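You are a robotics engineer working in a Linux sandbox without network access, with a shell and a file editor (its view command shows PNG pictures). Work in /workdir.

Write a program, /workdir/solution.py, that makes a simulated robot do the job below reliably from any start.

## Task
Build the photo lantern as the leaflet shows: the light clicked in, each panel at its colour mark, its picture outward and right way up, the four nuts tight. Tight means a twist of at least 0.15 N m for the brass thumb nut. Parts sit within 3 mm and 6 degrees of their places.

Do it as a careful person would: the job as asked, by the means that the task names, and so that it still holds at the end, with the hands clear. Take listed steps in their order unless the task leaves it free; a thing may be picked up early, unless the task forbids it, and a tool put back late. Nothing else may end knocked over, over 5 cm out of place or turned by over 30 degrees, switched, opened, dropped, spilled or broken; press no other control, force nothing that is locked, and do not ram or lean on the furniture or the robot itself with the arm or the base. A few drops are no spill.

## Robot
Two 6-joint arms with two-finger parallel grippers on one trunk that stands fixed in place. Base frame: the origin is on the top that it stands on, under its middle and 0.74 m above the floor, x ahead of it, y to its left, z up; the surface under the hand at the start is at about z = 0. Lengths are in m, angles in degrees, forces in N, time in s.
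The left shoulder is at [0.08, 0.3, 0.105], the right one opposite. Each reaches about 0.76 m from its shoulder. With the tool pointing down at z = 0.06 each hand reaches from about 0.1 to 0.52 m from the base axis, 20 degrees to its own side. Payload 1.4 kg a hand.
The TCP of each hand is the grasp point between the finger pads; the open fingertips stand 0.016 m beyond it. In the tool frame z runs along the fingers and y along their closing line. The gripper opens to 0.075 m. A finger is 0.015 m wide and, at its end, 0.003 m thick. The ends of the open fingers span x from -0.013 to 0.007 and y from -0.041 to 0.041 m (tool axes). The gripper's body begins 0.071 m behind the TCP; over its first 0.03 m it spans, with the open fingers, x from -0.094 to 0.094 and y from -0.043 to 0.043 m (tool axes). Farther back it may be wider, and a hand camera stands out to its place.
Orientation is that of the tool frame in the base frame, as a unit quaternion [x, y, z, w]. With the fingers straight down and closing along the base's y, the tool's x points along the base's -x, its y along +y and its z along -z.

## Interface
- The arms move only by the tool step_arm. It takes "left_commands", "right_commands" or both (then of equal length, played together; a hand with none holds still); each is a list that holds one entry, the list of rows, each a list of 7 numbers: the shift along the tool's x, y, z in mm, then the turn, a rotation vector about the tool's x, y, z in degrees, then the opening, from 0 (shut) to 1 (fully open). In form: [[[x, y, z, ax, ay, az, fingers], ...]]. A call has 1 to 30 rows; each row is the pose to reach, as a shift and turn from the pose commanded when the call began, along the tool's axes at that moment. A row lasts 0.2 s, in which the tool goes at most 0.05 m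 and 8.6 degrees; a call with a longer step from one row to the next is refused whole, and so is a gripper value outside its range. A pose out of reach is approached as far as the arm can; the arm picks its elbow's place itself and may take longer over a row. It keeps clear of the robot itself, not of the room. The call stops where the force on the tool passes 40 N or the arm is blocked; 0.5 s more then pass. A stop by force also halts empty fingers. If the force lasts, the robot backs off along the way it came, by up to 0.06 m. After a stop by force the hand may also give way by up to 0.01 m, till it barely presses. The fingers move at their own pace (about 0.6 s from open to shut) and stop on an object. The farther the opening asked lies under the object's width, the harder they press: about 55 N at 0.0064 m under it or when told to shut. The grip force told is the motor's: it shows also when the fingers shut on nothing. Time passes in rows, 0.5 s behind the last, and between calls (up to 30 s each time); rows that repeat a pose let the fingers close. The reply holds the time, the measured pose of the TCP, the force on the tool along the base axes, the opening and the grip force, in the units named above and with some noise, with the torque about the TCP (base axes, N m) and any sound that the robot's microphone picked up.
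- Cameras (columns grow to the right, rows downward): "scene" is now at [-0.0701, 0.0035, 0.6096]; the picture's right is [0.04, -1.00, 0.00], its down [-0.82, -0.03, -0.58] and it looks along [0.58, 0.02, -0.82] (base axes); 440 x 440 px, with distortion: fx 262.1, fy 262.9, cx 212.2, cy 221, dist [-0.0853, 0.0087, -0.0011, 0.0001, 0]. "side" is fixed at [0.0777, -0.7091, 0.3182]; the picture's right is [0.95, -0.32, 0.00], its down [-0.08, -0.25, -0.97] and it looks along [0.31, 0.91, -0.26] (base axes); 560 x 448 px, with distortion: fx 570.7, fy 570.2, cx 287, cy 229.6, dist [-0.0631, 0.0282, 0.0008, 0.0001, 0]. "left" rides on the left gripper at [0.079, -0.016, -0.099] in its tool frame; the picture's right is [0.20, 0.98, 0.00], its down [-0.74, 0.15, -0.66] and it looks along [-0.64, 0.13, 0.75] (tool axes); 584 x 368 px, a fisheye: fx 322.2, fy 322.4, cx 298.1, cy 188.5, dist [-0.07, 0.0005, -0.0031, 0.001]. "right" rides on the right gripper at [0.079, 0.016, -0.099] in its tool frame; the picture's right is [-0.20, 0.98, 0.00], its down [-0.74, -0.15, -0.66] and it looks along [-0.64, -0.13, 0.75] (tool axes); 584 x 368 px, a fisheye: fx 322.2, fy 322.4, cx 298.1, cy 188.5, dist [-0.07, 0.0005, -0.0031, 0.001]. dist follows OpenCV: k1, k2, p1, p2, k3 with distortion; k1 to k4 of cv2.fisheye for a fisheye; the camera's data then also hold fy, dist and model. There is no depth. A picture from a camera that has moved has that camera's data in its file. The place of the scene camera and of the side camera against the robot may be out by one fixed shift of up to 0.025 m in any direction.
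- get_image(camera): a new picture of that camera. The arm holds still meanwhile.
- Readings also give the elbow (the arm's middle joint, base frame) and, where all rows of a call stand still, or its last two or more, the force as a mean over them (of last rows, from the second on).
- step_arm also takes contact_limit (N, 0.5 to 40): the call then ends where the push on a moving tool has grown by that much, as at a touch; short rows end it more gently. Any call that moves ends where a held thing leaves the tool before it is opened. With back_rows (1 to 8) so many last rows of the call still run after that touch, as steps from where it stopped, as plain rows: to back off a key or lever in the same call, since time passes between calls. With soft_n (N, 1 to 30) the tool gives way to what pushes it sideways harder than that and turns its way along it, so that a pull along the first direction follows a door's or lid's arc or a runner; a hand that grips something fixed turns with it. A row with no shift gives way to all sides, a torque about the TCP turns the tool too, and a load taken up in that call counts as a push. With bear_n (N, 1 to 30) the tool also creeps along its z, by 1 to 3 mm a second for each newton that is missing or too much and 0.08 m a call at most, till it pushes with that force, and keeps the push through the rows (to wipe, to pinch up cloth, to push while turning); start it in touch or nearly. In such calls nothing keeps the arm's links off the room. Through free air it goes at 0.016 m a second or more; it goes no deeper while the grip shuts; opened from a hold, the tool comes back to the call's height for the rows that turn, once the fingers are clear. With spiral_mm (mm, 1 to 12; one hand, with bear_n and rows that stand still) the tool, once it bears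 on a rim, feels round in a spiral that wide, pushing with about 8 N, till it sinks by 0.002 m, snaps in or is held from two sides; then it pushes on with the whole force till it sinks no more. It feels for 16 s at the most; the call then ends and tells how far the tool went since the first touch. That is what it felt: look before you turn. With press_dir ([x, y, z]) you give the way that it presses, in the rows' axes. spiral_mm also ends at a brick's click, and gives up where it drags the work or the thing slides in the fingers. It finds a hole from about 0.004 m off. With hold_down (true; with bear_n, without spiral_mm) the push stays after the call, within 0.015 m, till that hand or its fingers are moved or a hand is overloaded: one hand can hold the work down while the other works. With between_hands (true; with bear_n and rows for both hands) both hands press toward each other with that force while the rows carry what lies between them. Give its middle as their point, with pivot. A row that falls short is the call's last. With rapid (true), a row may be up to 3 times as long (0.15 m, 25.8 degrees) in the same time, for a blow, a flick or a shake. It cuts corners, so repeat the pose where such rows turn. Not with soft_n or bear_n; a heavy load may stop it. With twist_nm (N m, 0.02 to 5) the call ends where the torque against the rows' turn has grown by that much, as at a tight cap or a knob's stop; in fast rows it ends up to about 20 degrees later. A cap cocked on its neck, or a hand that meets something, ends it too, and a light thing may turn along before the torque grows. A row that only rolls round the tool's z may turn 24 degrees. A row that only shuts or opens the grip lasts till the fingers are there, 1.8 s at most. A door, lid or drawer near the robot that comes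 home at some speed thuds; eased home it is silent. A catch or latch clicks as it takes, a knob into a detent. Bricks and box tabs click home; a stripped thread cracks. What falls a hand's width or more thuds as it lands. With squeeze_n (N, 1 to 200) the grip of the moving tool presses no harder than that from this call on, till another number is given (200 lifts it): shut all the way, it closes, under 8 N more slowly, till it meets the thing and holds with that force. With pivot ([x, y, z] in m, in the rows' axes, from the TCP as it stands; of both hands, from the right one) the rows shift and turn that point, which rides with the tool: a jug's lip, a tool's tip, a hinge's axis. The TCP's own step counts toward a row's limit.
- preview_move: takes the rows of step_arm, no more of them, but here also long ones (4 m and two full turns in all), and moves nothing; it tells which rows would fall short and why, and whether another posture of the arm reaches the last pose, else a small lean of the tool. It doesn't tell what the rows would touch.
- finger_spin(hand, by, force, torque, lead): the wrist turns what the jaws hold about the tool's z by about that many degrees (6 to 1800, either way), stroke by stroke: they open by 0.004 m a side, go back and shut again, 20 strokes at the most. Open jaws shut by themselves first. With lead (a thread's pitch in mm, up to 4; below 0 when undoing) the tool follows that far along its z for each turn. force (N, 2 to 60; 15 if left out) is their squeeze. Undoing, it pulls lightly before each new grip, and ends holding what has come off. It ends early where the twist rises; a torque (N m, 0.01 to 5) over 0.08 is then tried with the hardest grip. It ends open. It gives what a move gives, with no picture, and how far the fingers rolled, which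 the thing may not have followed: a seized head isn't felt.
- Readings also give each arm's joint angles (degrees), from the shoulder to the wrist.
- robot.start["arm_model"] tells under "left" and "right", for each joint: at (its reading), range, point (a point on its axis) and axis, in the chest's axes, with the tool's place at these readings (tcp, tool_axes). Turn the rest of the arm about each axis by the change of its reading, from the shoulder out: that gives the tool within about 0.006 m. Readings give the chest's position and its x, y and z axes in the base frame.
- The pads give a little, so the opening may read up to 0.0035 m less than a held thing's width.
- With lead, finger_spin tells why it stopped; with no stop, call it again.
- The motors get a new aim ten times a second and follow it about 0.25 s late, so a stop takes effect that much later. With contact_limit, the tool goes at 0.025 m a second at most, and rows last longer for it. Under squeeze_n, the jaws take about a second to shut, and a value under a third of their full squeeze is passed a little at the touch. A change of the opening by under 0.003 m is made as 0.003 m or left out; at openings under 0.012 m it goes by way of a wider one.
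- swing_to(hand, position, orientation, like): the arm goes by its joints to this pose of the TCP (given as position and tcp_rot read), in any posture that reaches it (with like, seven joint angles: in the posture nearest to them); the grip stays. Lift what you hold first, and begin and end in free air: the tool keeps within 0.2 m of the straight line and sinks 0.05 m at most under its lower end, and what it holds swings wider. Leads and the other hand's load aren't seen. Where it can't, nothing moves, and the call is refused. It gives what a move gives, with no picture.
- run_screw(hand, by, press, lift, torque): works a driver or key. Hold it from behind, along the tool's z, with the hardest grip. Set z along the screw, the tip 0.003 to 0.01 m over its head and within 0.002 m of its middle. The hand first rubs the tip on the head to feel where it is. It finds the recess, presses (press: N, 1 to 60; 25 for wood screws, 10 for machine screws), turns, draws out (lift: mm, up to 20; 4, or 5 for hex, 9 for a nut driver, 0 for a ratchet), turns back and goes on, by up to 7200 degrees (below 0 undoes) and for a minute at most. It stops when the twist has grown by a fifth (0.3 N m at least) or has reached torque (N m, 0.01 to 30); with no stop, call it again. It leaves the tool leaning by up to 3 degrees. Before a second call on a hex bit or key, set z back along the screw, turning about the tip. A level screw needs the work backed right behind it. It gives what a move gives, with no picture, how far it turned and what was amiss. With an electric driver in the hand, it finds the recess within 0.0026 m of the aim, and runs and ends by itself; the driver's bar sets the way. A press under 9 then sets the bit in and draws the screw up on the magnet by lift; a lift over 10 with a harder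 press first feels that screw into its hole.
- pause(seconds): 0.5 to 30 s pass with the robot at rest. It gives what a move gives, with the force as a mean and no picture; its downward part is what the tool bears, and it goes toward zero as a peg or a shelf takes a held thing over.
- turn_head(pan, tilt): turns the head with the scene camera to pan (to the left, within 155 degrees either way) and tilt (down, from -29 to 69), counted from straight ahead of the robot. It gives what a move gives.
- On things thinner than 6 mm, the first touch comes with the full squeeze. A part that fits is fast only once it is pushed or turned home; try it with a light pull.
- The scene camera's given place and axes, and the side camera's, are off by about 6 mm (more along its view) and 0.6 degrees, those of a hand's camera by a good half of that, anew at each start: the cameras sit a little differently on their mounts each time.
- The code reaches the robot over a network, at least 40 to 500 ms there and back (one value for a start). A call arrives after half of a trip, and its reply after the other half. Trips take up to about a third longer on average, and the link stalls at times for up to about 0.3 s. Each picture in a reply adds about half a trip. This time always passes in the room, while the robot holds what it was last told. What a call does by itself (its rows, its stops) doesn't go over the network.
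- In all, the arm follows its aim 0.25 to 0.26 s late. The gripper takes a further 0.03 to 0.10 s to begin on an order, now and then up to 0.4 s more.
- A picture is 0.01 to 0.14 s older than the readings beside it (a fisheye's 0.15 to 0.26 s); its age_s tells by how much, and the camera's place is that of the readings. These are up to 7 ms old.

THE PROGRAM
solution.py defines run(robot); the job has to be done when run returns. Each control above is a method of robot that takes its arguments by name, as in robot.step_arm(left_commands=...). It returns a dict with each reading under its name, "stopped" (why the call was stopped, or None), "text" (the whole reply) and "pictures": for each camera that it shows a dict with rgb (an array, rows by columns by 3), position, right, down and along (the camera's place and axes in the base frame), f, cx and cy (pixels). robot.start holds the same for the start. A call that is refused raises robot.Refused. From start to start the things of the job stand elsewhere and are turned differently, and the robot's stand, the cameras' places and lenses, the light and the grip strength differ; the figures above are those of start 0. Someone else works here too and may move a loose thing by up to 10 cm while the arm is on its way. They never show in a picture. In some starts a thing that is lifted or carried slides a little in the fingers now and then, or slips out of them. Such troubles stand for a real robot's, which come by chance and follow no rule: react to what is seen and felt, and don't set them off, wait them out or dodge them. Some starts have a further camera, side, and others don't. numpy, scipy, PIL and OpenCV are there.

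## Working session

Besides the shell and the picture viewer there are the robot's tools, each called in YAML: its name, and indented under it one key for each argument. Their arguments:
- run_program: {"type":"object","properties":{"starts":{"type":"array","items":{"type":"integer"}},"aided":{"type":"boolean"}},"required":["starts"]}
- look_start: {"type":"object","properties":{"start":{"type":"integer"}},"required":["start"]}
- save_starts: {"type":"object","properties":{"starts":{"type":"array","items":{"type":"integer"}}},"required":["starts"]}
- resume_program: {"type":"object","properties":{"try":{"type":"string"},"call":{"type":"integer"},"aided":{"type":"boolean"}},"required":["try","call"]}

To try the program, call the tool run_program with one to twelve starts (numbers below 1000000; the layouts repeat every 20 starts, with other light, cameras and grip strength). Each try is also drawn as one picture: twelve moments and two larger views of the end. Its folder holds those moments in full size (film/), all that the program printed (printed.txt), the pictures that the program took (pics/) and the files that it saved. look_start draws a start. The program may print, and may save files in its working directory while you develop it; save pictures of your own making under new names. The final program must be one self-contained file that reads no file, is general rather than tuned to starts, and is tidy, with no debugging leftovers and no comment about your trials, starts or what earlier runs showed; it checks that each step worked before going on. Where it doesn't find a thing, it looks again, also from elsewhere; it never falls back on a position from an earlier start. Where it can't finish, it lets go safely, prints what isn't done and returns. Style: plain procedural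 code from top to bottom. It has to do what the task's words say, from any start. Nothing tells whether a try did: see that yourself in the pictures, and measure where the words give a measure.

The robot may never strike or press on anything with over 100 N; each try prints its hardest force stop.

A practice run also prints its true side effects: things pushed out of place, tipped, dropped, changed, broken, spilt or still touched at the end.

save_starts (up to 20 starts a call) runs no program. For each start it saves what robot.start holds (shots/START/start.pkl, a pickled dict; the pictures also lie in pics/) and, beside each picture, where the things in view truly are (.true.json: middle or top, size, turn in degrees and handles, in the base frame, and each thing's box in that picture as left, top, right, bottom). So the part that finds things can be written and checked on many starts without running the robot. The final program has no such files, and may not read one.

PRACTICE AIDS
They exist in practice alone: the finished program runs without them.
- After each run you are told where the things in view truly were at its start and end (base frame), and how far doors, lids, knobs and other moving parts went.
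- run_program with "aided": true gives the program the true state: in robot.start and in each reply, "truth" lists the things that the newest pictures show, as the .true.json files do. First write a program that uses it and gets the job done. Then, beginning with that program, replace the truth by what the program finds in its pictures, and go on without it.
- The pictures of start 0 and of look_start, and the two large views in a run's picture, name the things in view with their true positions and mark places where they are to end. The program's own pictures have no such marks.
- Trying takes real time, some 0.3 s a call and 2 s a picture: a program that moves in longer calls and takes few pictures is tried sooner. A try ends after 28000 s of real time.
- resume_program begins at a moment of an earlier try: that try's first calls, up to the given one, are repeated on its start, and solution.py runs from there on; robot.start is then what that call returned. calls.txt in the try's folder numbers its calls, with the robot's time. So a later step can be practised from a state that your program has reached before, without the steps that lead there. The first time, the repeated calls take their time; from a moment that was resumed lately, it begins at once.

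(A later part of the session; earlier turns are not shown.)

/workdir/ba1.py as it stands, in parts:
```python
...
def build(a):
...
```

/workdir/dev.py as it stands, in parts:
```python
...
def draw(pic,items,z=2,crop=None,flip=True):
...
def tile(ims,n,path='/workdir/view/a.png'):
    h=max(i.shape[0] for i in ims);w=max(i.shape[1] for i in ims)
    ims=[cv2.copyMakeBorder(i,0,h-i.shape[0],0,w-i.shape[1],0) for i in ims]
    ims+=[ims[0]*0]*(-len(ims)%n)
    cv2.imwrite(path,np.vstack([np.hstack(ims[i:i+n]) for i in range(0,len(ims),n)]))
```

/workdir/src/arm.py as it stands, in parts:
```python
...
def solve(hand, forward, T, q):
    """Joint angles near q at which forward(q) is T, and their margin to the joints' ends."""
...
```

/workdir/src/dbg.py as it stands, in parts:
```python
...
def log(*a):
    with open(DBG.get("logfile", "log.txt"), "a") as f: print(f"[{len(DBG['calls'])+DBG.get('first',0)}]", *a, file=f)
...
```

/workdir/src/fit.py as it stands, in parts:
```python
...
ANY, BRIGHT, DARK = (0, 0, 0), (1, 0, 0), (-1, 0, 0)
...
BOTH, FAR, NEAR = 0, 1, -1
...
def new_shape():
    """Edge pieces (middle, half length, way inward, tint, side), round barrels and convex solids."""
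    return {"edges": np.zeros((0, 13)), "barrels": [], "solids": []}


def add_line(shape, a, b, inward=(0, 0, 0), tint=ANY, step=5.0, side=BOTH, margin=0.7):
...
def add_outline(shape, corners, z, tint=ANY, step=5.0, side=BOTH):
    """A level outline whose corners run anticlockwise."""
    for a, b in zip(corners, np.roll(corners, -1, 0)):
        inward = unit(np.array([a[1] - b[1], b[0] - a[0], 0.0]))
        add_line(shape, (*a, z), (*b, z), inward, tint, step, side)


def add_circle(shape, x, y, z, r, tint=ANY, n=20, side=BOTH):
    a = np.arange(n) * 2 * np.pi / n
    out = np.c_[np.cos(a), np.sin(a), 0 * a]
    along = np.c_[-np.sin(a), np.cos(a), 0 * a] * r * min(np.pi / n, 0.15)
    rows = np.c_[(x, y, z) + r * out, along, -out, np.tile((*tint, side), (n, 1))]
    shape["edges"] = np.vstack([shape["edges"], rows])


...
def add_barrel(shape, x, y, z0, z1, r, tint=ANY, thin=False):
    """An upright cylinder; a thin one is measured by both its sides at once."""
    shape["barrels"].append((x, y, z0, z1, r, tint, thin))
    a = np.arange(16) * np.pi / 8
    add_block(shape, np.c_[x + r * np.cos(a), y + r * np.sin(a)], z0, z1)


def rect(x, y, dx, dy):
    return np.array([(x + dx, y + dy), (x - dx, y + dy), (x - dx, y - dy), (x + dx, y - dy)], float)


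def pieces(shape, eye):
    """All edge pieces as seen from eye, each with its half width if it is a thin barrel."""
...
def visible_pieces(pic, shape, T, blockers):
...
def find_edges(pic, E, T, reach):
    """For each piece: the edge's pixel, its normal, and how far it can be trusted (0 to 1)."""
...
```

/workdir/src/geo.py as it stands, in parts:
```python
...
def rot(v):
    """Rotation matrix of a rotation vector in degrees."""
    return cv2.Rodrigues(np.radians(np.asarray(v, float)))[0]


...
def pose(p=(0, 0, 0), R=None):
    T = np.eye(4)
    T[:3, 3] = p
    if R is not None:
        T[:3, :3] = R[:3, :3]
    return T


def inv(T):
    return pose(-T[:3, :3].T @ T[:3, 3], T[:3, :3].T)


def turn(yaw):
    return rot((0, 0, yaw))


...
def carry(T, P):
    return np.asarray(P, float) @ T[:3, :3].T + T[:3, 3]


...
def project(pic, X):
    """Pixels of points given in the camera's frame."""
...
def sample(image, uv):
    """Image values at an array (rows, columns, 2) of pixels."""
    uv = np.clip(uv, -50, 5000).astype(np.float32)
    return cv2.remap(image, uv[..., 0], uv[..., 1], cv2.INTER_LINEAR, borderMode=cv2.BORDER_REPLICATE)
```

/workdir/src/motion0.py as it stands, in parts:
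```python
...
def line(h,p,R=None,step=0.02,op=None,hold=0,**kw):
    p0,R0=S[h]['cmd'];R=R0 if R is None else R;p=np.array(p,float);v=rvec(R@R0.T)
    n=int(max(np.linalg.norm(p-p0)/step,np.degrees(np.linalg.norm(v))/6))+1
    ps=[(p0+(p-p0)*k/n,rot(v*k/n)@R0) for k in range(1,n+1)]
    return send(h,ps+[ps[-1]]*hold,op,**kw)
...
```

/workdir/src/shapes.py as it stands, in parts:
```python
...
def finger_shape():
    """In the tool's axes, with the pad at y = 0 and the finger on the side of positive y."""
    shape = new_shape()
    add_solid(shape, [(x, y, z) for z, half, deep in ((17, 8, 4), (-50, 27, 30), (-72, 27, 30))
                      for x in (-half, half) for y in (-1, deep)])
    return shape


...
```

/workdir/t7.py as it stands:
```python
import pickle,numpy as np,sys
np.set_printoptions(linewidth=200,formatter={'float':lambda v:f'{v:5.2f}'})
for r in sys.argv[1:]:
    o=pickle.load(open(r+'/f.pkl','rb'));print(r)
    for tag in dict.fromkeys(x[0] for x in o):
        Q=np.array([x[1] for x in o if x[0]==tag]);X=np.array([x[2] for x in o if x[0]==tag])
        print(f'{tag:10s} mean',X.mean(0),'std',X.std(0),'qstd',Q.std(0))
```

run_program:
  starts: [0,1]

```text
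start 0: the program ran to its end; ended at 285 s after 101 calls; force stops 0; side effects: none; picture: runs/008_start0/film.png
truly, at the start (base frame, m): lantern post middle [0.457, 0.18, 0.056], turned -90.0 degrees; red lantern panel middle [0.425, -0.23, 0.054], turned -90.0 degrees; lantern post middle [0.395, 0.18, 0.056], turned -90.0 degrees; yellow lantern panel middle [0.359, -0.122, 0.054], turned -90.0 degrees; lantern post middle [0.457, 0.25, 0.056], turned -90.0 degrees; green lantern panel middle [0.359, -0.23, 0.054], turned -90.0 degrees; lantern post middle [0.395, 0.25, 0.056], turned -90.0 degrees; blue lantern panel middle [0.425, -0.122, 0.054], turned -90.0 degrees; lantern roof middle [0.274, 0.211, 0.028], turned -46.0 degrees; lantern puck light middle [0.469, 0.067, 0.023], turned -5.0 degrees; brass thumb nut middle [0.205, -0.065, 0.011], turned 93.0 degrees; brass thumb nut middle [0.226, -0.124, 0.019], turned -26.0 degrees; brass thumb nut middle [0.286, -0.185, 0.019], turned 178.0 degrees; brass thumb nut middle [0.267, -0.254, 0.019], turned -90.0 degrees; lantern base middle [0.333, 0.03, 0.068], turned -90.0 degrees; lantern kit board middle [0.355, 0.03, 0.013], turned -90.0 degrees
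truly, at the end (base frame, m): lantern post middle [0.457, 0.18, 0.056], turned -90.0 degrees; red lantern panel middle [0.425, -0.23, 0.054], turned -90.0 degrees; lantern post middle [0.395, 0.18, 0.056], turned -90.0 degrees; yellow lantern panel middle [0.359, -0.122, 0.054], turned -90.0 degrees; lantern post middle [0.457, 0.25, 0.056], turned -90.0 degrees; green lantern panel middle [0.359, -0.23, 0.054], turned -90.0 degrees; lantern post middle [0.395, 0.25, 0.056], turned -90.0 degrees; blue lantern panel middle [0.425, -0.122, 0.054], turned -90.0 degrees; lantern roof middle [0.274, 0.211, 0.028], turned -46.0 degrees; lantern puck light middle [0.469, 0.067, 0.023], turned -5.0 degrees; brass thumb nut middle [0.205, -0.065, 0.011], turned 93.0 degrees; brass thumb nut middle [0.226, -0.124, 0.019], turned -26.0 degrees; brass thumb nut middle [0.286, -0.185, 0.019], turned 178.0 degrees; brass thumb nut middle [0.267, -0.254, 0.019], turned -90.0 degrees; lantern base middle [0.333, 0.03, 0.068], turned -90.0 degrees; lantern kit board middle [0.355, 0.03, 0.013], turned -90.0 degrees

start 1: the program ran to its end; ended at 288 s after 101 calls; force stops 0; side effects: none; picture: runs/008_start1/film.png
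truly, at the start (base frame, m): lantern post middle [0.407, 0.18, 0.056], turned -90.0 degrees; red lantern panel middle [0.375, -0.23, 0.054], turned -90.0 degrees; lantern post middle [0.345, 0.18, 0.056], turned -90.0 degrees; yellow lantern panel middle [0.309, -0.122, 0.054], turned -90.0 degrees; lantern post middle [0.407, 0.25, 0.056], turned -90.0 degrees; green lantern panel middle [0.309, -0.23, 0.054], turned -90.0 degrees; lantern post middle [0.345, 0.25, 0.056], turned -90.0 degrees; blue lantern panel middle [0.375, -0.122, 0.054], turned -90.0 degrees; lantern roof middle [0.239, 0.308, 0.028], turned -66.0 degrees; lantern puck light middle [0.393, -0.022, 0.023], turned -101.0 degrees; brass thumb nut middle [0.232, -0.075, 0.019], turned 100.0 degrees; brass thumb nut middle [0.209, -0.173, 0.019], turned 111.0 degrees; brass thumb nut middle [0.129, -0.197, 0.009], turned 71.0 degrees; brass thumb nut middle [0.217, -0.254, 0.019], turned -90.0 degrees; lantern base middle [0.283, 0.03, 0.068], turned -90.0 degrees; lantern kit board middle [0.305, 0.03, 0.013], turned -90.0 degrees
truly, at the end (base frame, m): lantern post middle [0.407, 0.18, 0.056], turned -90.0 degrees; red lantern panel middle [0.375, -0.23, 0.054], turned -90.0 degrees; lantern post middle [0.345, 0.18, 0.056], turned -90.0 degrees; yellow lantern panel middle [0.309, -0.122, 0.054], turned -90.0 degrees; lantern post middle [0.407, 0.25, 0.056], turned -90.0 degrees; green lantern panel middle [0.309, -0.23, 0.054], turned -90.0 degrees; lantern post middle [0.345, 0.25, 0.056], turned -90.0 degrees; blue lantern panel middle [0.375, -0.122, 0.054], turned -90.0 degrees; lantern roof middle [0.239, 0.308, 0.028], turned -66.0 degrees; lantern puck light middle [0.393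, -0.022, 0.023], turned -101.0 degrees; brass thumb nut middle [0.232, -0.075, 0.019], turned 100.0 degrees; brass thumb nut middle [0.209, -0.173, 0.019], turned 111.0 degrees; brass thumb nut middle [0.129, -0.197, 0.009], turned 71.0 degrees; brass thumb nut middle [0.217, -0.254, 0.019], turned -90.0 degrees; lantern base middle [0.283, 0.03, 0.068], turned -90.0 degrees; lantern kit board middle [0.305, 0.03, 0.013], turned -90.0 degrees
```

```bash
cd /workdir && python3 t7.py runs/008_start0 runs/008_start1
```

```text
runs/008_start0
mv         mean [ 0.55 -0.50 -1.20  0.13  0.54 -0.03] std [ 0.05  0.60  0.40  0.10  0.08  0.09] qstd [ 0.20  0.14  0.26  0.21  0.13  0.07]
plain      mean [-0.09 -0.63 -0.87  0.10  0.22 -0.05] std [ 0.80  0.56  0.61  0.16  0.18  0.16] qstd [ 0.14  0.15  0.15  0.16  0.17  0.12]
d1.0x12    mean [ 0.23 -0.08 -0.44 -0.02  0.14  0.03] std [ 0.36  0.33  0.34  0.06  0.11  0.09] qstd [ 0.06  0.10  0.16  0.12  0.09  0.09]
d0.8x6h2   mean [-0.16 -0.29 -0.71  0.03  0.09  0.02] std [ 0.62  0.37  0.54  0.16  0.11  0.09] qstd [ 0.08  0.21  0.31  0.27  0.08  0.08]
d0.7x14h2  mean [-0.26 -0.05 -1.04 -0.00  0.09 -0.00] std [ 0.37  0.46  0.51  0.12  0.10  0.12] qstd [ 0.10  0.06  0.12  0.11  0.15  0.08]
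step1      mean [-1.89 -0.08  2.03 -0.33 -0.04 -0.52] std [ 0.59  0.30  0.62  0.11  0.12  0.15] qstd [ 0.09  0.15  0.21  0.19  0.15  0.16]
step.7     mean [-1.74 -0.19  1.53 -0.28 -0.14 -0.49] std [ 0.38  0.54  0.57  0.19  0.18  0.12] qstd [ 0.08  0.18  0.18  0.26  0.14  0.12]
ramp4      mean [-1.91 -0.48  1.17 -0.20  0.02 -0.46] std [ 0.18  0.44  0.43  0.07  0.09  0.13] qstd [ 0.11  0.07  0.13  0.12  0.14  0.15]
ramp10     mean [-1.55 -0.77  0.54 -0.13  0.02 -0.41] std [ 0.28  0.32  0.50  0.11  0.15  0.12] qstd [ 0.08  0.15  0.11  0.14  0.12  0.15]
ramp2x6    mean [-1.98 -0.79  1.01 -0.28 -0.01 -0.47] std [ 0.27  0.42  0.45  0.16  0.08  0.10] qstd [ 0.09  0.13  0.15  0.17  0.13  0.13]
d.5x10     mean [ 0.16 -0.07 -1.58  0.16  0.10  0.15] std [ 0.41  0.31  0.27  0.09  0.10  0.07] qstd [ 0.10  0.08  0.12  0.15  0.08  0.09]
d.8x5      mean [-0.65 -0.17 -0.95  0.10  0.09 -0.20] std [ 0.27  0.37  0.37  0.10  0.13  0.12] qstd [ 0.09  0.11  0.14  0.16  0.10  0.09]
runs/008_start1
mv         mean [ 0.60 -0.70 -1.45  0.10  0.61 -0.04] std [ 1.50  0.60  0.95  0.12  0.05  0.10] qstd [ 0.14  0.22  0.02  0.28  0.13  0.00]
plain      mean [ 0.89  0.36 -1.37  0.07  0.21 -0.04] std [ 0.77  0.99  0.92  0.22  0.25  0.19] qstd [ 0.18  0.20  0.23  0.31  0.16  0.10]
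d1.0x12    mean [-0.20  0.32  0.05  0.03  0.09  0.07] std [ 0.75  0.65  0.63  0.12  0.08  0.13] qstd [ 0.17  0.15  0.23  0.22  0.13  0.21]
d0.8x6h2   mean [-0.20  0.56 -0.81  0.03 -0.01  0.07] std [ 0.56  0.60  0.61  0.09  0.13  0.09] qstd [ 0.15  0.15  0.28  0.25  0.11  0.17]
d0.7x14h2  mean [-0.45  0.53 -0.53  0.01  0.08  0.03] std [ 0.49  0.63  0.65  0.10  0.07  0.09] qstd [ 0.12  0.12  0.23  0.16  0.11  0.13]
step1      mean [-1.95 -0.25  1.85 -0.29 -0.03 -0.56] std [ 0.56  0.56  0.52  0.12  0.14  0.14] qstd [ 0.13  0.15  0.17  0.08  0.12  0.21]
step.7     mean [-1.87 -0.22  0.36 -0.20 -0.02 -0.40] std [ 0.80  0.43  1.25  0.11  0.09  0.10] qstd [ 0.11  0.12  0.34  0.25  0.10  0.16]
ramp4      mean [-1.97 -0.67  1.74 -0.33  0.12 -0.54] std [ 0.28  0.41  0.64  0.08  0.07  0.10] qstd [ 0.11  0.11  0.26  0.22  0.12  0.16]
ramp10     mean [-1.42 -0.30  1.04 -0.22  0.13 -0.43] std [ 0.52  0.42  0.47  0.09  0.10  0.14] qstd [ 0.12  0.09  0.17  0.14  0.08  0.15]
ramp2x6    mean [-1.88 -0.45  1.30 -0.31  0.07 -0.45] std [ 0.54  0.50  0.36  0.09  0.16  0.11] qstd [ 0.14  0.12  0.15  0.14  0.17  0.10]
d.5x10     mean [ 0.49  0.04 -1.49  0.11  0.08 -0.01] std [ 0.99  0.90  0.45  0.10  0.08  0.06] qstd [ 0.12  0.35  0.41  0.18  0.11  0.11]
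d.8x5      mean [-0.79  0.34 -0.16 -0.03  0.02 -0.19] std [ 0.65  1.11  0.68  0.10  0.16  0.12] qstd [ 0.10  0.27  0.31  0.24  0.17  0.12]
```

```bash
cd /workdir
cat > t4.py <<'E'
from dev import *
st,calls=pickle.load(open('runs/006_start0/log.pkl','rb'))
O=pickle.load(open('runs/006_start0/o.pkl','rb'))
B=np.array([333,30,0])
def crop(i,P,r=45,z=5):
    n,h,C,T=O[i];p=calls[n-1][2]['pictures'][h]
    u=project(p,carry(inv(C),np.array(P)-B)).astype(int)
    im=draw(p,[],z,(u[0]-r,u[1]-r,u[0]+r,u[1]+r))
    return (255*(im/255)**0.75).astype(np.uint8)
ims=[crop(i,(274,211,33),36) for i in (0,1,2)]+[crop(i,(469,67,23),36) for i in (3,4)]+[crop(i,(286,-185,19),36) for i in (9,)]+[crop(i,(205,-65,11),36) for i in (12,13,14)]+[crop(12,(226,-124,19),36)]
tile(ims,5)
E
OMP_NUM_THREADS=1 python3 t4.py
```

```text
(no output)
```

View /workdir/view/a.png

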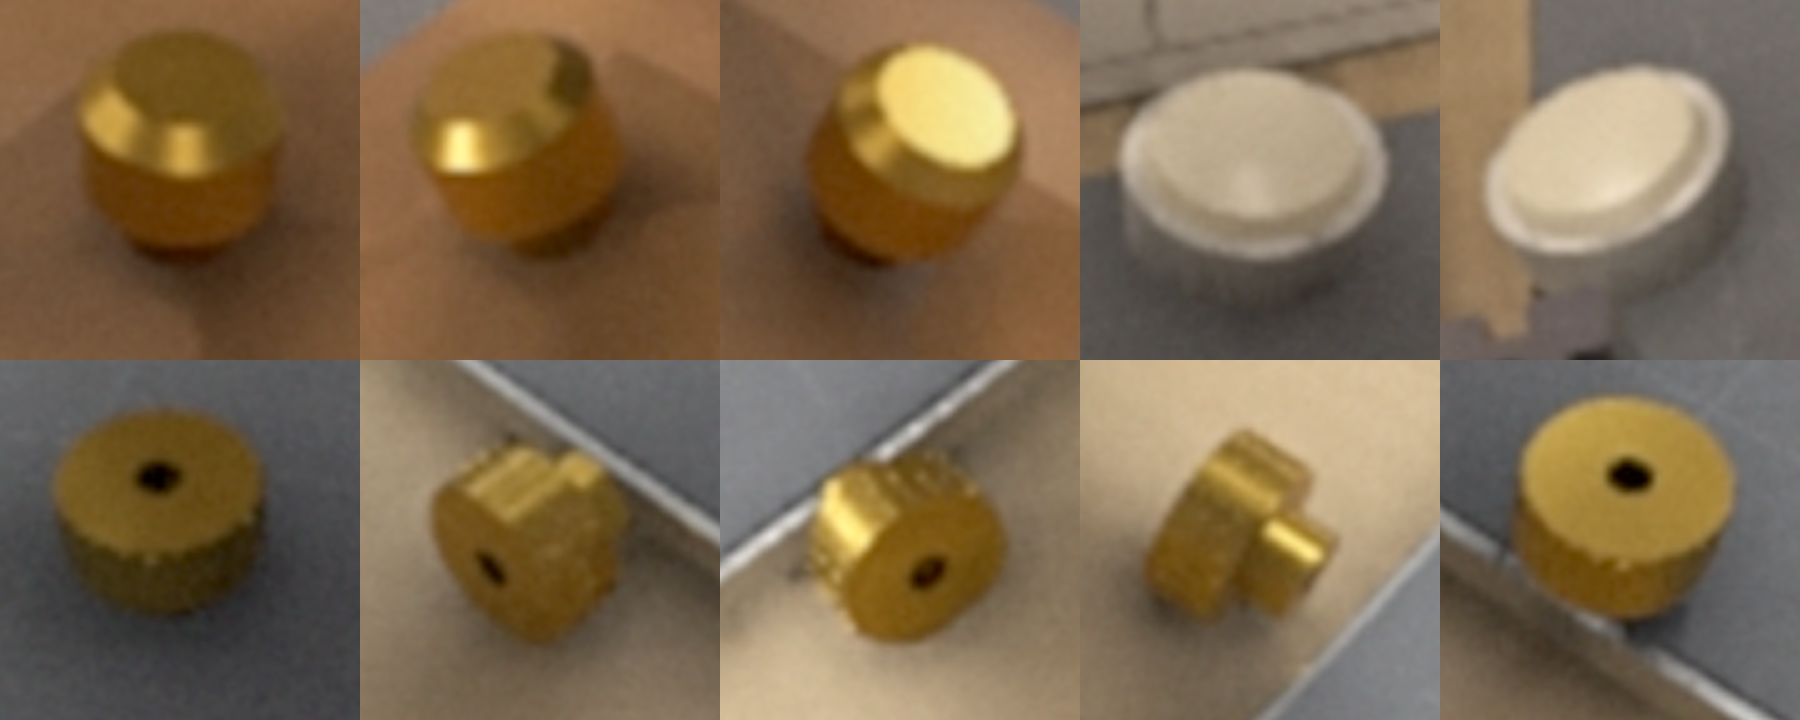

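```bash
cd /workdir && cat > par.py <<'E'
from dev import *
def parfit(build,p0,sig,views,reaches=(4,3,2,2),show=None,z=5,r=40):
    """build(p)->list of (shape,pose in kit); views: (pic,camera pose,blockers)"""
    names=list(p0);p=np.array([p0[k] for k in names],float);p00=p.copy();s=np.array([sig.get(k,1.5) for k in names])
    nv=len(views);x=np.zeros(2*nv)  # pixel offsets per view
    D=lambda p:dict(zip(names,p))
    def pts(p,vi,k,b=None):
        sh,T=(b or build(D(p)))[k];T=inv(views[vi][1])@T
        sh=dict(sh);e=sh['edges'].copy();e[:,12]=0;sh['edges']=e
        return pieces(sh,inv(T)[:3,3]),T
    for reach in reaches:
        marks=[];b=build(D(p))
        for vi,(pic,C,bl) in enumerate(views):
            for k,(sh,T0) in enumerate(b):
                E,T=pts(p,vi,k,b);V=visible_pieces(pic,sh,T,bl+[(s2,inv(C)@T2) for j,(s2,T2) in enumerate(b) if j!=k])
                idx=np.array([np.abs(E[:,:6]-v[:6]).sum(1).argmin() for v in V],int)
                if len(idx):marks.append((vi,k,idx,*find_edges(pic,E[idx],T,reach)))
        def res(p):
            b=build(D(p));o=[]
            for vi,k,idx,uv,n,t in marks:
                E,T=pts(p,vi,k,b);o.append(((project(views[vi][0],carry(T,E[np.minimum(idx,len(E)-1),:3]))-uv)*n).sum(1))
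            return np.concatenate(o)
        r0=res(p);J=np.array([(res(p+d*0.01)-r0)/0.01 for d in np.eye(len(p))]).T
        Jv=np.zeros((len(r0),2*nv));a=0
        for vi,k,idx,uv,n,t in marks:Jv[a:a+len(idx),2*vi:2*vi+2]=n;a+=len(idx)
        J=np.c_[J,Jv];tr=np.concatenate([m[5] for m in marks]);pr=np.diag(np.r_[s,np.full(2*nv,sig.get('px',0.5))]**-2.);st=np.zeros(J.shape[1])
        for sc in np.geomspace(reach/2,0.45,6):
            w=tr/(1+((r0+J@st)/sc)**2)**2/0.25;H=J.T@(J*w[:,None])+pr;st=-np.linalg.solve(H,J.T@(w*r0)+pr@np.r_[p-p00,np.zeros(2*nv)])
        p=p+st[:len(p)]
    sd=np.sqrt(np.diag(np.linalg.inv(H)))
    print(' '.join(f'{k}={v:.2f}({e:.2f})' for k,v,e in zip(names,p,sd)),'share',((np.abs(r0+J@st)<0.9)&(tr>.15)).mean().round(2),'px',st[len(p):].round(1))
    ims=[];b=build(D(p))
    for pic,C,bl in views:
        items=[(visible_pieces(pic,sh,inv(C)@T,bl),inv(C)@T,(0,255,0)) for sh,T in b]
        u=project(pic,carry(inv(C)@b[0][1],show if show is not None else (0,0,10))).astype(int)
        ims.append(draw(pic,items,z,(u[0]-r,u[1]-r,u[0]+r,u[1]+r)))
    return D(p),ims
E
cat > t8.py <<'E'
from par import *
st,calls=pickle.load(open('runs/006_start0/log.pkl','rb'))
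O=pickle.load(open('runs/006_start0/o.pkl','rb'))
def V(ids):
    out=[]
    for i in ids:
        n,h,C,T=O[i];T=inv(C)@T
        out.append((calls[n-1][2]['pictures'][h],C,[(finger_shape(),T@pose((0,37.5,0))),(finger_shape(),T@pose((0,-37.5,0),turn(180)))]))
    return out
def roof(p):
    s=new_shape()
    add_outline(s,rect(0,0,p['half'],p['half']),p['top'],ANY,12,FAR);add_outline(s,rect(0,0,p['half'],p['half']),0,ANY,12,NEAR)
    for x,y in rect(0,0,p['hx'],p['hx']):add_circle(s,x,y,p['top'],p['hr'],DARK,8)
    add_outline(s,rect(0,0,p['py'],p['py']),p['top'],ANY,11)
    add_circle(s,0,0,p['kt'],p['kr0']);add_circle(s,0,0,p['k1'],p['kr']);add_circle(s,0,0,p['k0'],p['kr'],side=NEAR);add_barrel(s,0,0,p['k0'],p['k1'],p['kr'])
    return [(s,pose((p['x'],p['y'],10),turn(p['yaw'])))]
p,i1=parfit(roof,dict(x=-59,y=181,yaw=-46,half=60,top=4,hx=45,hr=3.3,py=28,kt=36,kr0=6.5,k1=33,kr=9.5,k0=22),dict(yaw=.5),V([0,1,2,5,7,8]),r=150,z=2)
def light(p):
    s=new_shape()
    add_circle(s,0,0,p['h'],p['r'],ANY);add_circle(s,0,0,0,p['r'],ANY,side=NEAR);add_barrel(s,0,0,0,p['h'],p['r']);add_circle(s,0,0,p['h2'],p['r2'],side=NEAR);add_circle(s,0,0,p['h'],p['r2'],side=NEAR)
    return [(s,pose((p['x'],p['y'],10)))]
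p,i2=parfit(light,dict(x=136,y=37,h=18,r=22,h2=22,r2=18),{},V([3,4,5,6]),r=40,z=4)
def nut(p):
    s=new_shape()
    add_circle(s,0,0,p['h'],p['r'],ANY);add_circle(s,0,0,p['h0'],p['r'],ANY);add_barrel(s,0,0,p['h0'],p['h'],p['r']);add_circle(s,0,0,p['h'],p['hr'],DARK,8);add_barrel(s,0,0,0,p['h0'],p['cr']);add_circle(s,0,0,0,p['cr'])
    return [(s,pose((p['x2'],p['y2'],p['z2']),turn(p['yaw'])@rot((0,p['tilt'],0)))@pose((0,0,-8.5))),(s,pose((p['x'],p['y'],10))),(s,pose((p['x1'],p['y1'],10)))]
p,i3=parfit(nut,dict(x=-47,y=-215,x1=-107,y1=-154,x2=-128,y2=-95,z2=11,yaw=-150,tilt=90,h=17,h0=7,r=11.5,hr=2.2,cr=6.5),dict(yaw=20,tilt=10),V([9,10,11,12,13,14]),reaches=(6,6,5,4,3,2,2),r=40,z=4)
tile(i1,3,'view/a.png');tile(i2+i3,5,'view/b.png')
E
OMP_NUM_THREADS=1 python3 t8.py
```

```text
x=-59.03(0.11) y=180.16(0.11) yaw=-46.42(0.04) half=59.56(0.07) top=5.37(0.17) hx=44.84(0.05) hr=3.31(0.04) py=28.93(0.05) kt=36.31(0.13) kr0=6.90(0.05) k1=33.42(0.14) kr=9.93(0.04) k0=23.47(0.17) share 0.9 px [ 0.5  0.3  0.2 -0.1  0.5  0.1 -0.   0.4  0.1 -0.6  0.3  0.5]
x=136.10(0.32) y=36.79(0.27) h=16.81(0.33) r=21.81(0.07) h2=22.81(0.38) r2=18.41(0.14) share 0.73 px [ 0.1 -0.1  0.   0.3 -0.1  0.3 -0.1 -0. ]
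x=-46.71(0.13) y=-214.15(0.12) x1=-106.51(0.11) y1=-153.69(0.12) x2=-127.09(0.15) y2=-95.37(0.15) z2=10.78(0.15) yaw=-177.19(0.37) tilt=90.05(0.39) h=17.23(0.09) h0=7.25(0.10) r=11.44(0.03) hr=2.73(0.04) cr=6.04(0.10) share 0.83 px [ 0.5  0.6  0.5 -0.   0.3 -0.7  0.2  0.6  0.1 -0.5  0.8 -0.5]
```

View /workdir/view/a.png

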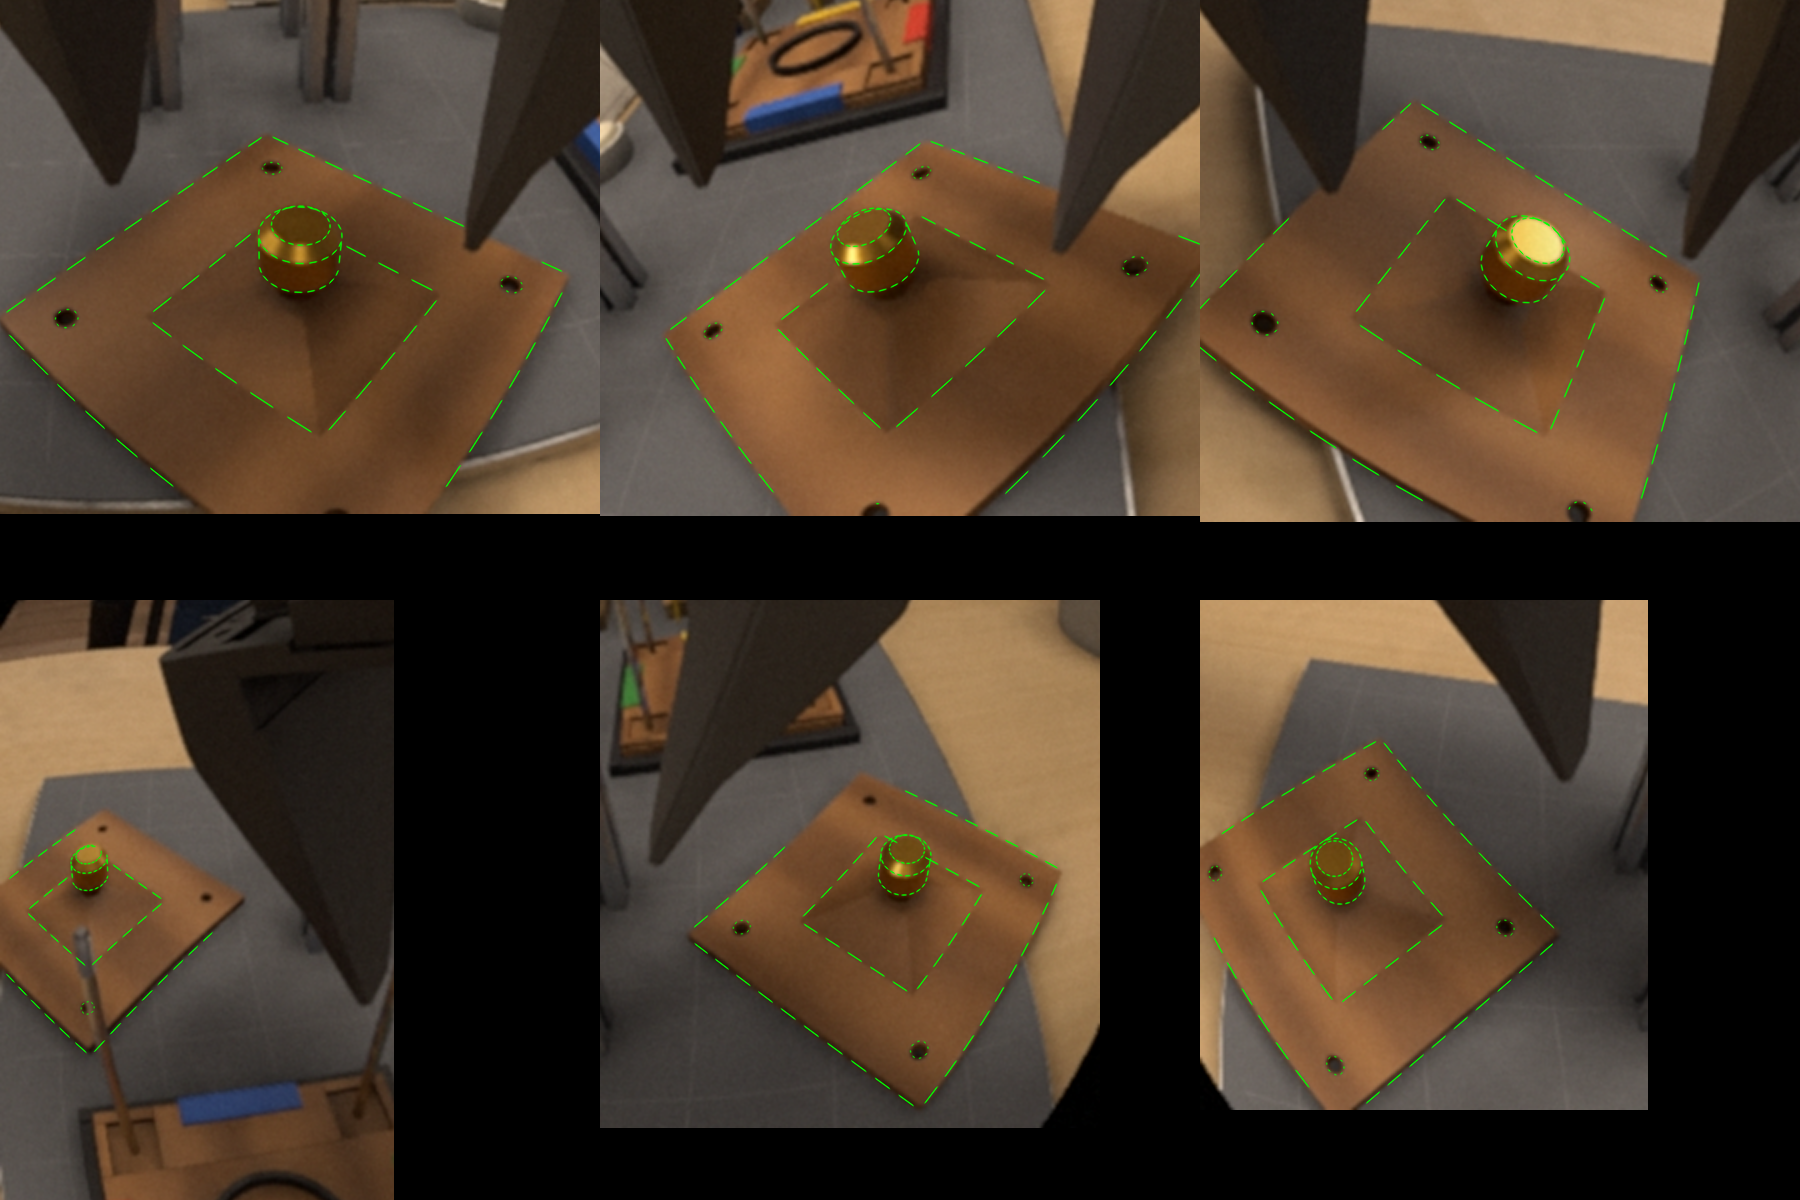

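View /workdir/view/b.png

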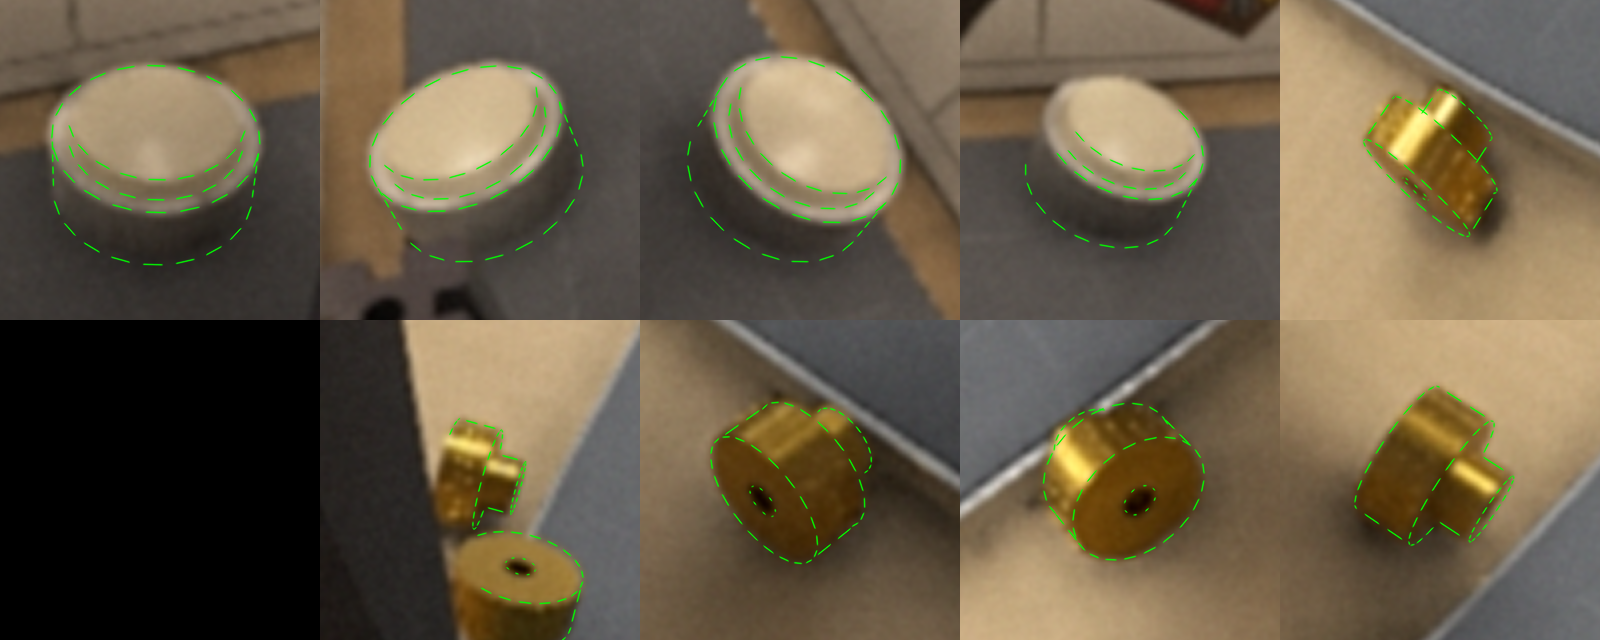

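```bash
cd /workdir
cat > t4.py <<'E'
from dev import *
st,calls=pickle.load(open('runs/006_start0/log.pkl','rb'))
G=pickle.load(open('runs/006_start0/g.pkl','rb'))
ims=[]
for i in (0,1,2,4,5,6,7,8):
    n,T,gap,C=G[i]
    p=calls[n-1][2]['pictures']['right']
    u=project(p,carry(T,(0,0,-40))).astype(int)
    S=new_shape()
    for sg in (1,-1):
        add_line(S,(0,sg*gap/2,-71),(0,sg*gap/2,16),step=10)
        add_line(S,(-10,sg*gap/2,0),(10,sg*gap/2,0),step=10)
    im=draw(p,[(pieces(S,np.zeros(3)),T,(0,255,0))],2.5,(u[0]-95,u[1]-85,u[0]+95,u[1]+85))
    ims.append((255*np.clip(im/170,0,1)**0.6).astype(np.uint8))
tile(ims,4)
ims=[]
for k in (3,7):
  for h in ('left','right'):
    p=pickle.load(open(f'shots/{k}/start.pkl','rb'))['pictures'][h]
    im=draw(p,[],1.9,(40,110,560,368));ims.append((255*np.clip(im/200,0,1)**0.6).astype(np.uint8))
tile(ims,2,'view/b.png')
m=st['arm_model']['left'];print(m['point'][-1],m['axis'][-1],m['tcp'],m['tool_axes'])
E
OMP_NUM_THREADS=1 python3 t4.py
```

```text
[0.4399, 0.2978, 0.1511] [-0.0139, 0.0102, 0.9999] [0.3977, 0.2964, 0.0195] [[-0.9999, -0.0014, -0.0139], [-0.0012, 0.9999, -0.0102], [0.0139, -0.0102, -0.9999]]
```

View /workdir/view/a.png

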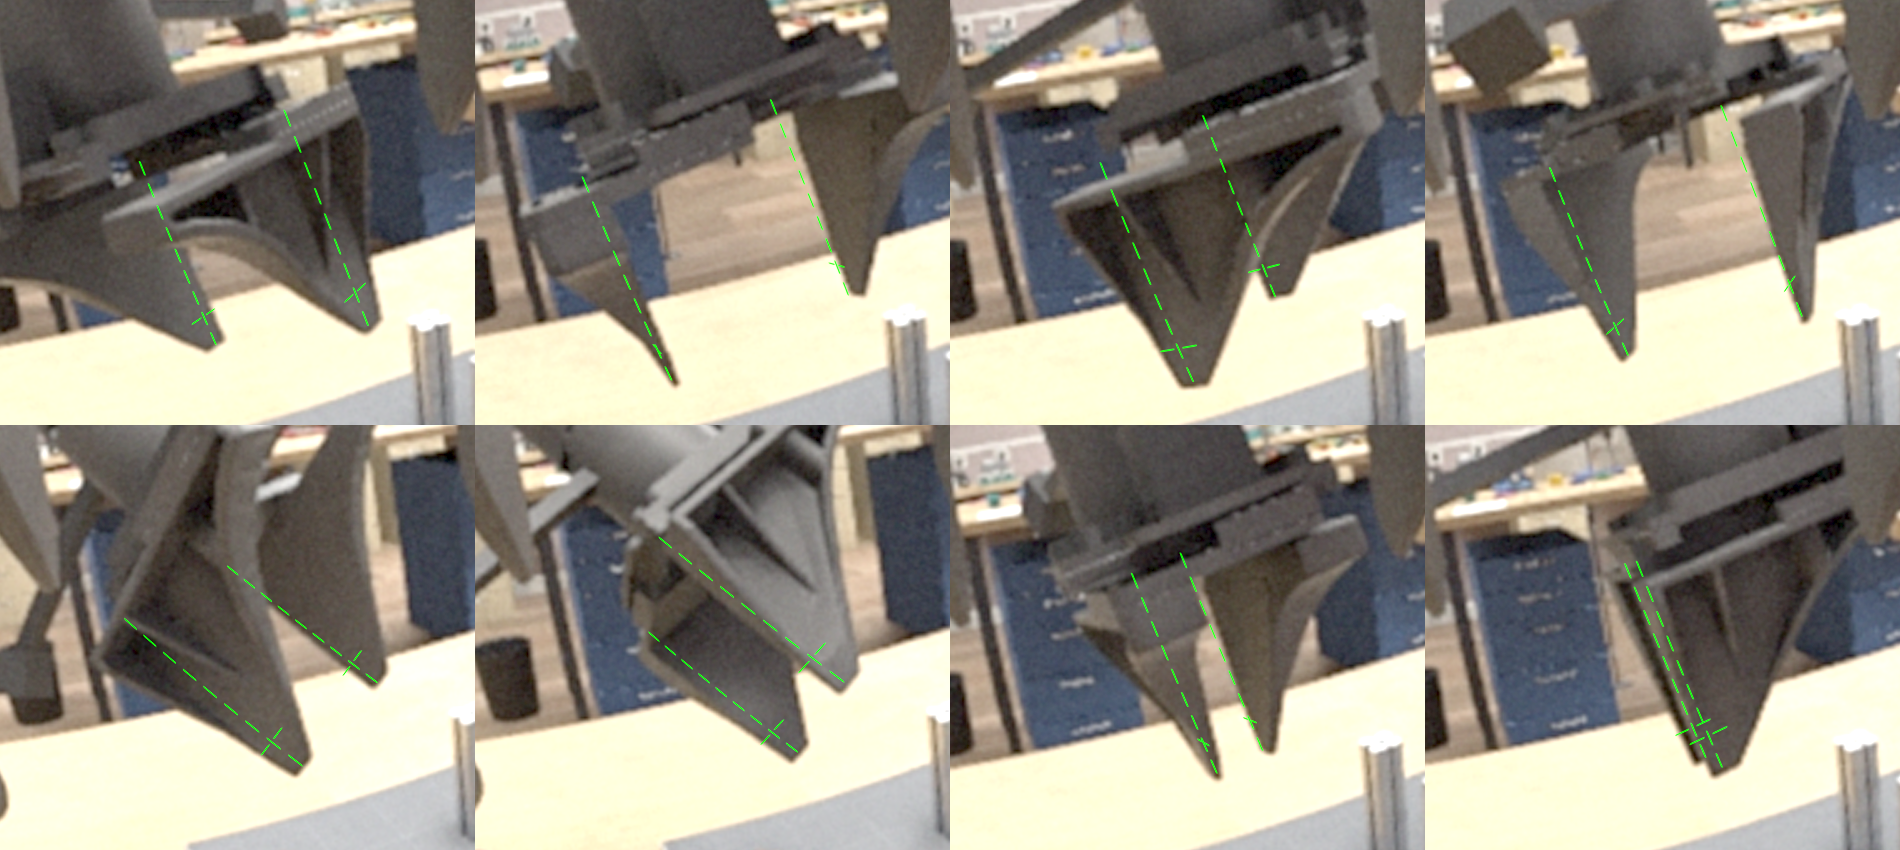

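View /workdir/view/b.png

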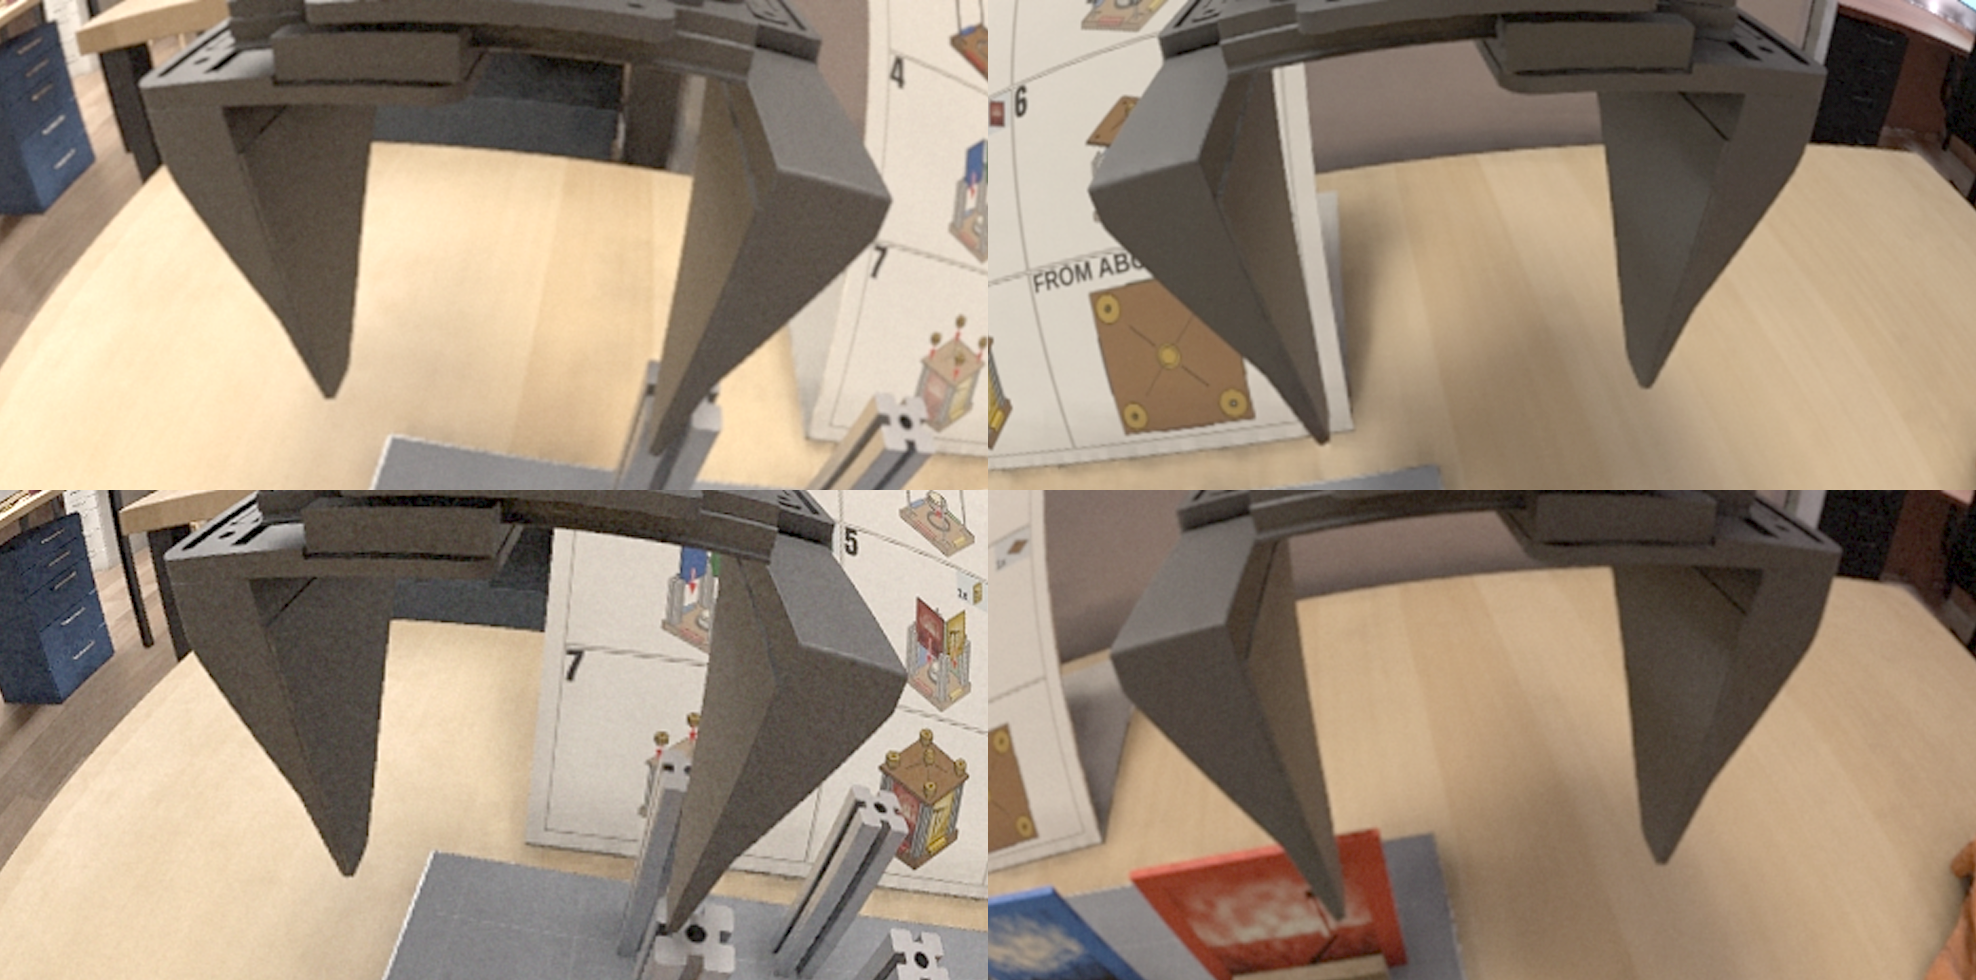

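```bash
cd /workdir && cat > t4.py <<'E'
from dev import *
st,calls=pickle.load(open('runs/006_start0/log.pkl','rb'))
G=pickle.load(open('runs/006_start0/g.pkl','rb'))
ims=[];k=2.6
def ortho(p,T,P,xs,zs,lab):
    im=sample(p['rgb'][:,:,::-1].copy(),project(p,carry(T,P)))
    im=(255*np.clip(im/170,0,1)**0.6).astype(np.uint8)
    for x in range(-120,121,20):
        c=int((x-xs[0])*k);cv2.line(im,(c,0),(c,999),(0,255,255) if x==0 else (0,160,0),1);cv2.putText(im,str(x),(c+1,10),0,0.35,(0,0,255))
    for z in range(-140,30,20):
        c=int((z-zs[0])*k);cv2.line(im,(0,c),(999,c),(0,255,255) if z==0 else (0,160,0),1);cv2.putText(im,str(z),(0,c-1),0,0.35,(0,0,255))
    cv2.putText(im,lab,(150,25),0,0.5,(255,0,0));return im
xs=np.arange(-110,60,1/k);zs=np.arange(-110,25,1/k);X,Z=np.meshgrid(xs,zs)
for i,sg in ((0,1),(0,-1),(2,1),(2,-1),(3,1),(3,-1),(5,1),(5,-1),(6,1),(6,-1),(8,1),(8,-1)):
    n,T,gap,C=G[i];p=calls[n-1][2]['pictures']['right']
    e=inv(T)[:3,3]
    ims.append(ortho(p,T,np.dstack([X,0*X+sg*gap/2,Z]),xs,zs,f'{i} y{sg} eye{e.round()}'))
tile(ims,4)
E
OMP_NUM_THREADS=1 python3 t4.py
```

```text
(no output)
```

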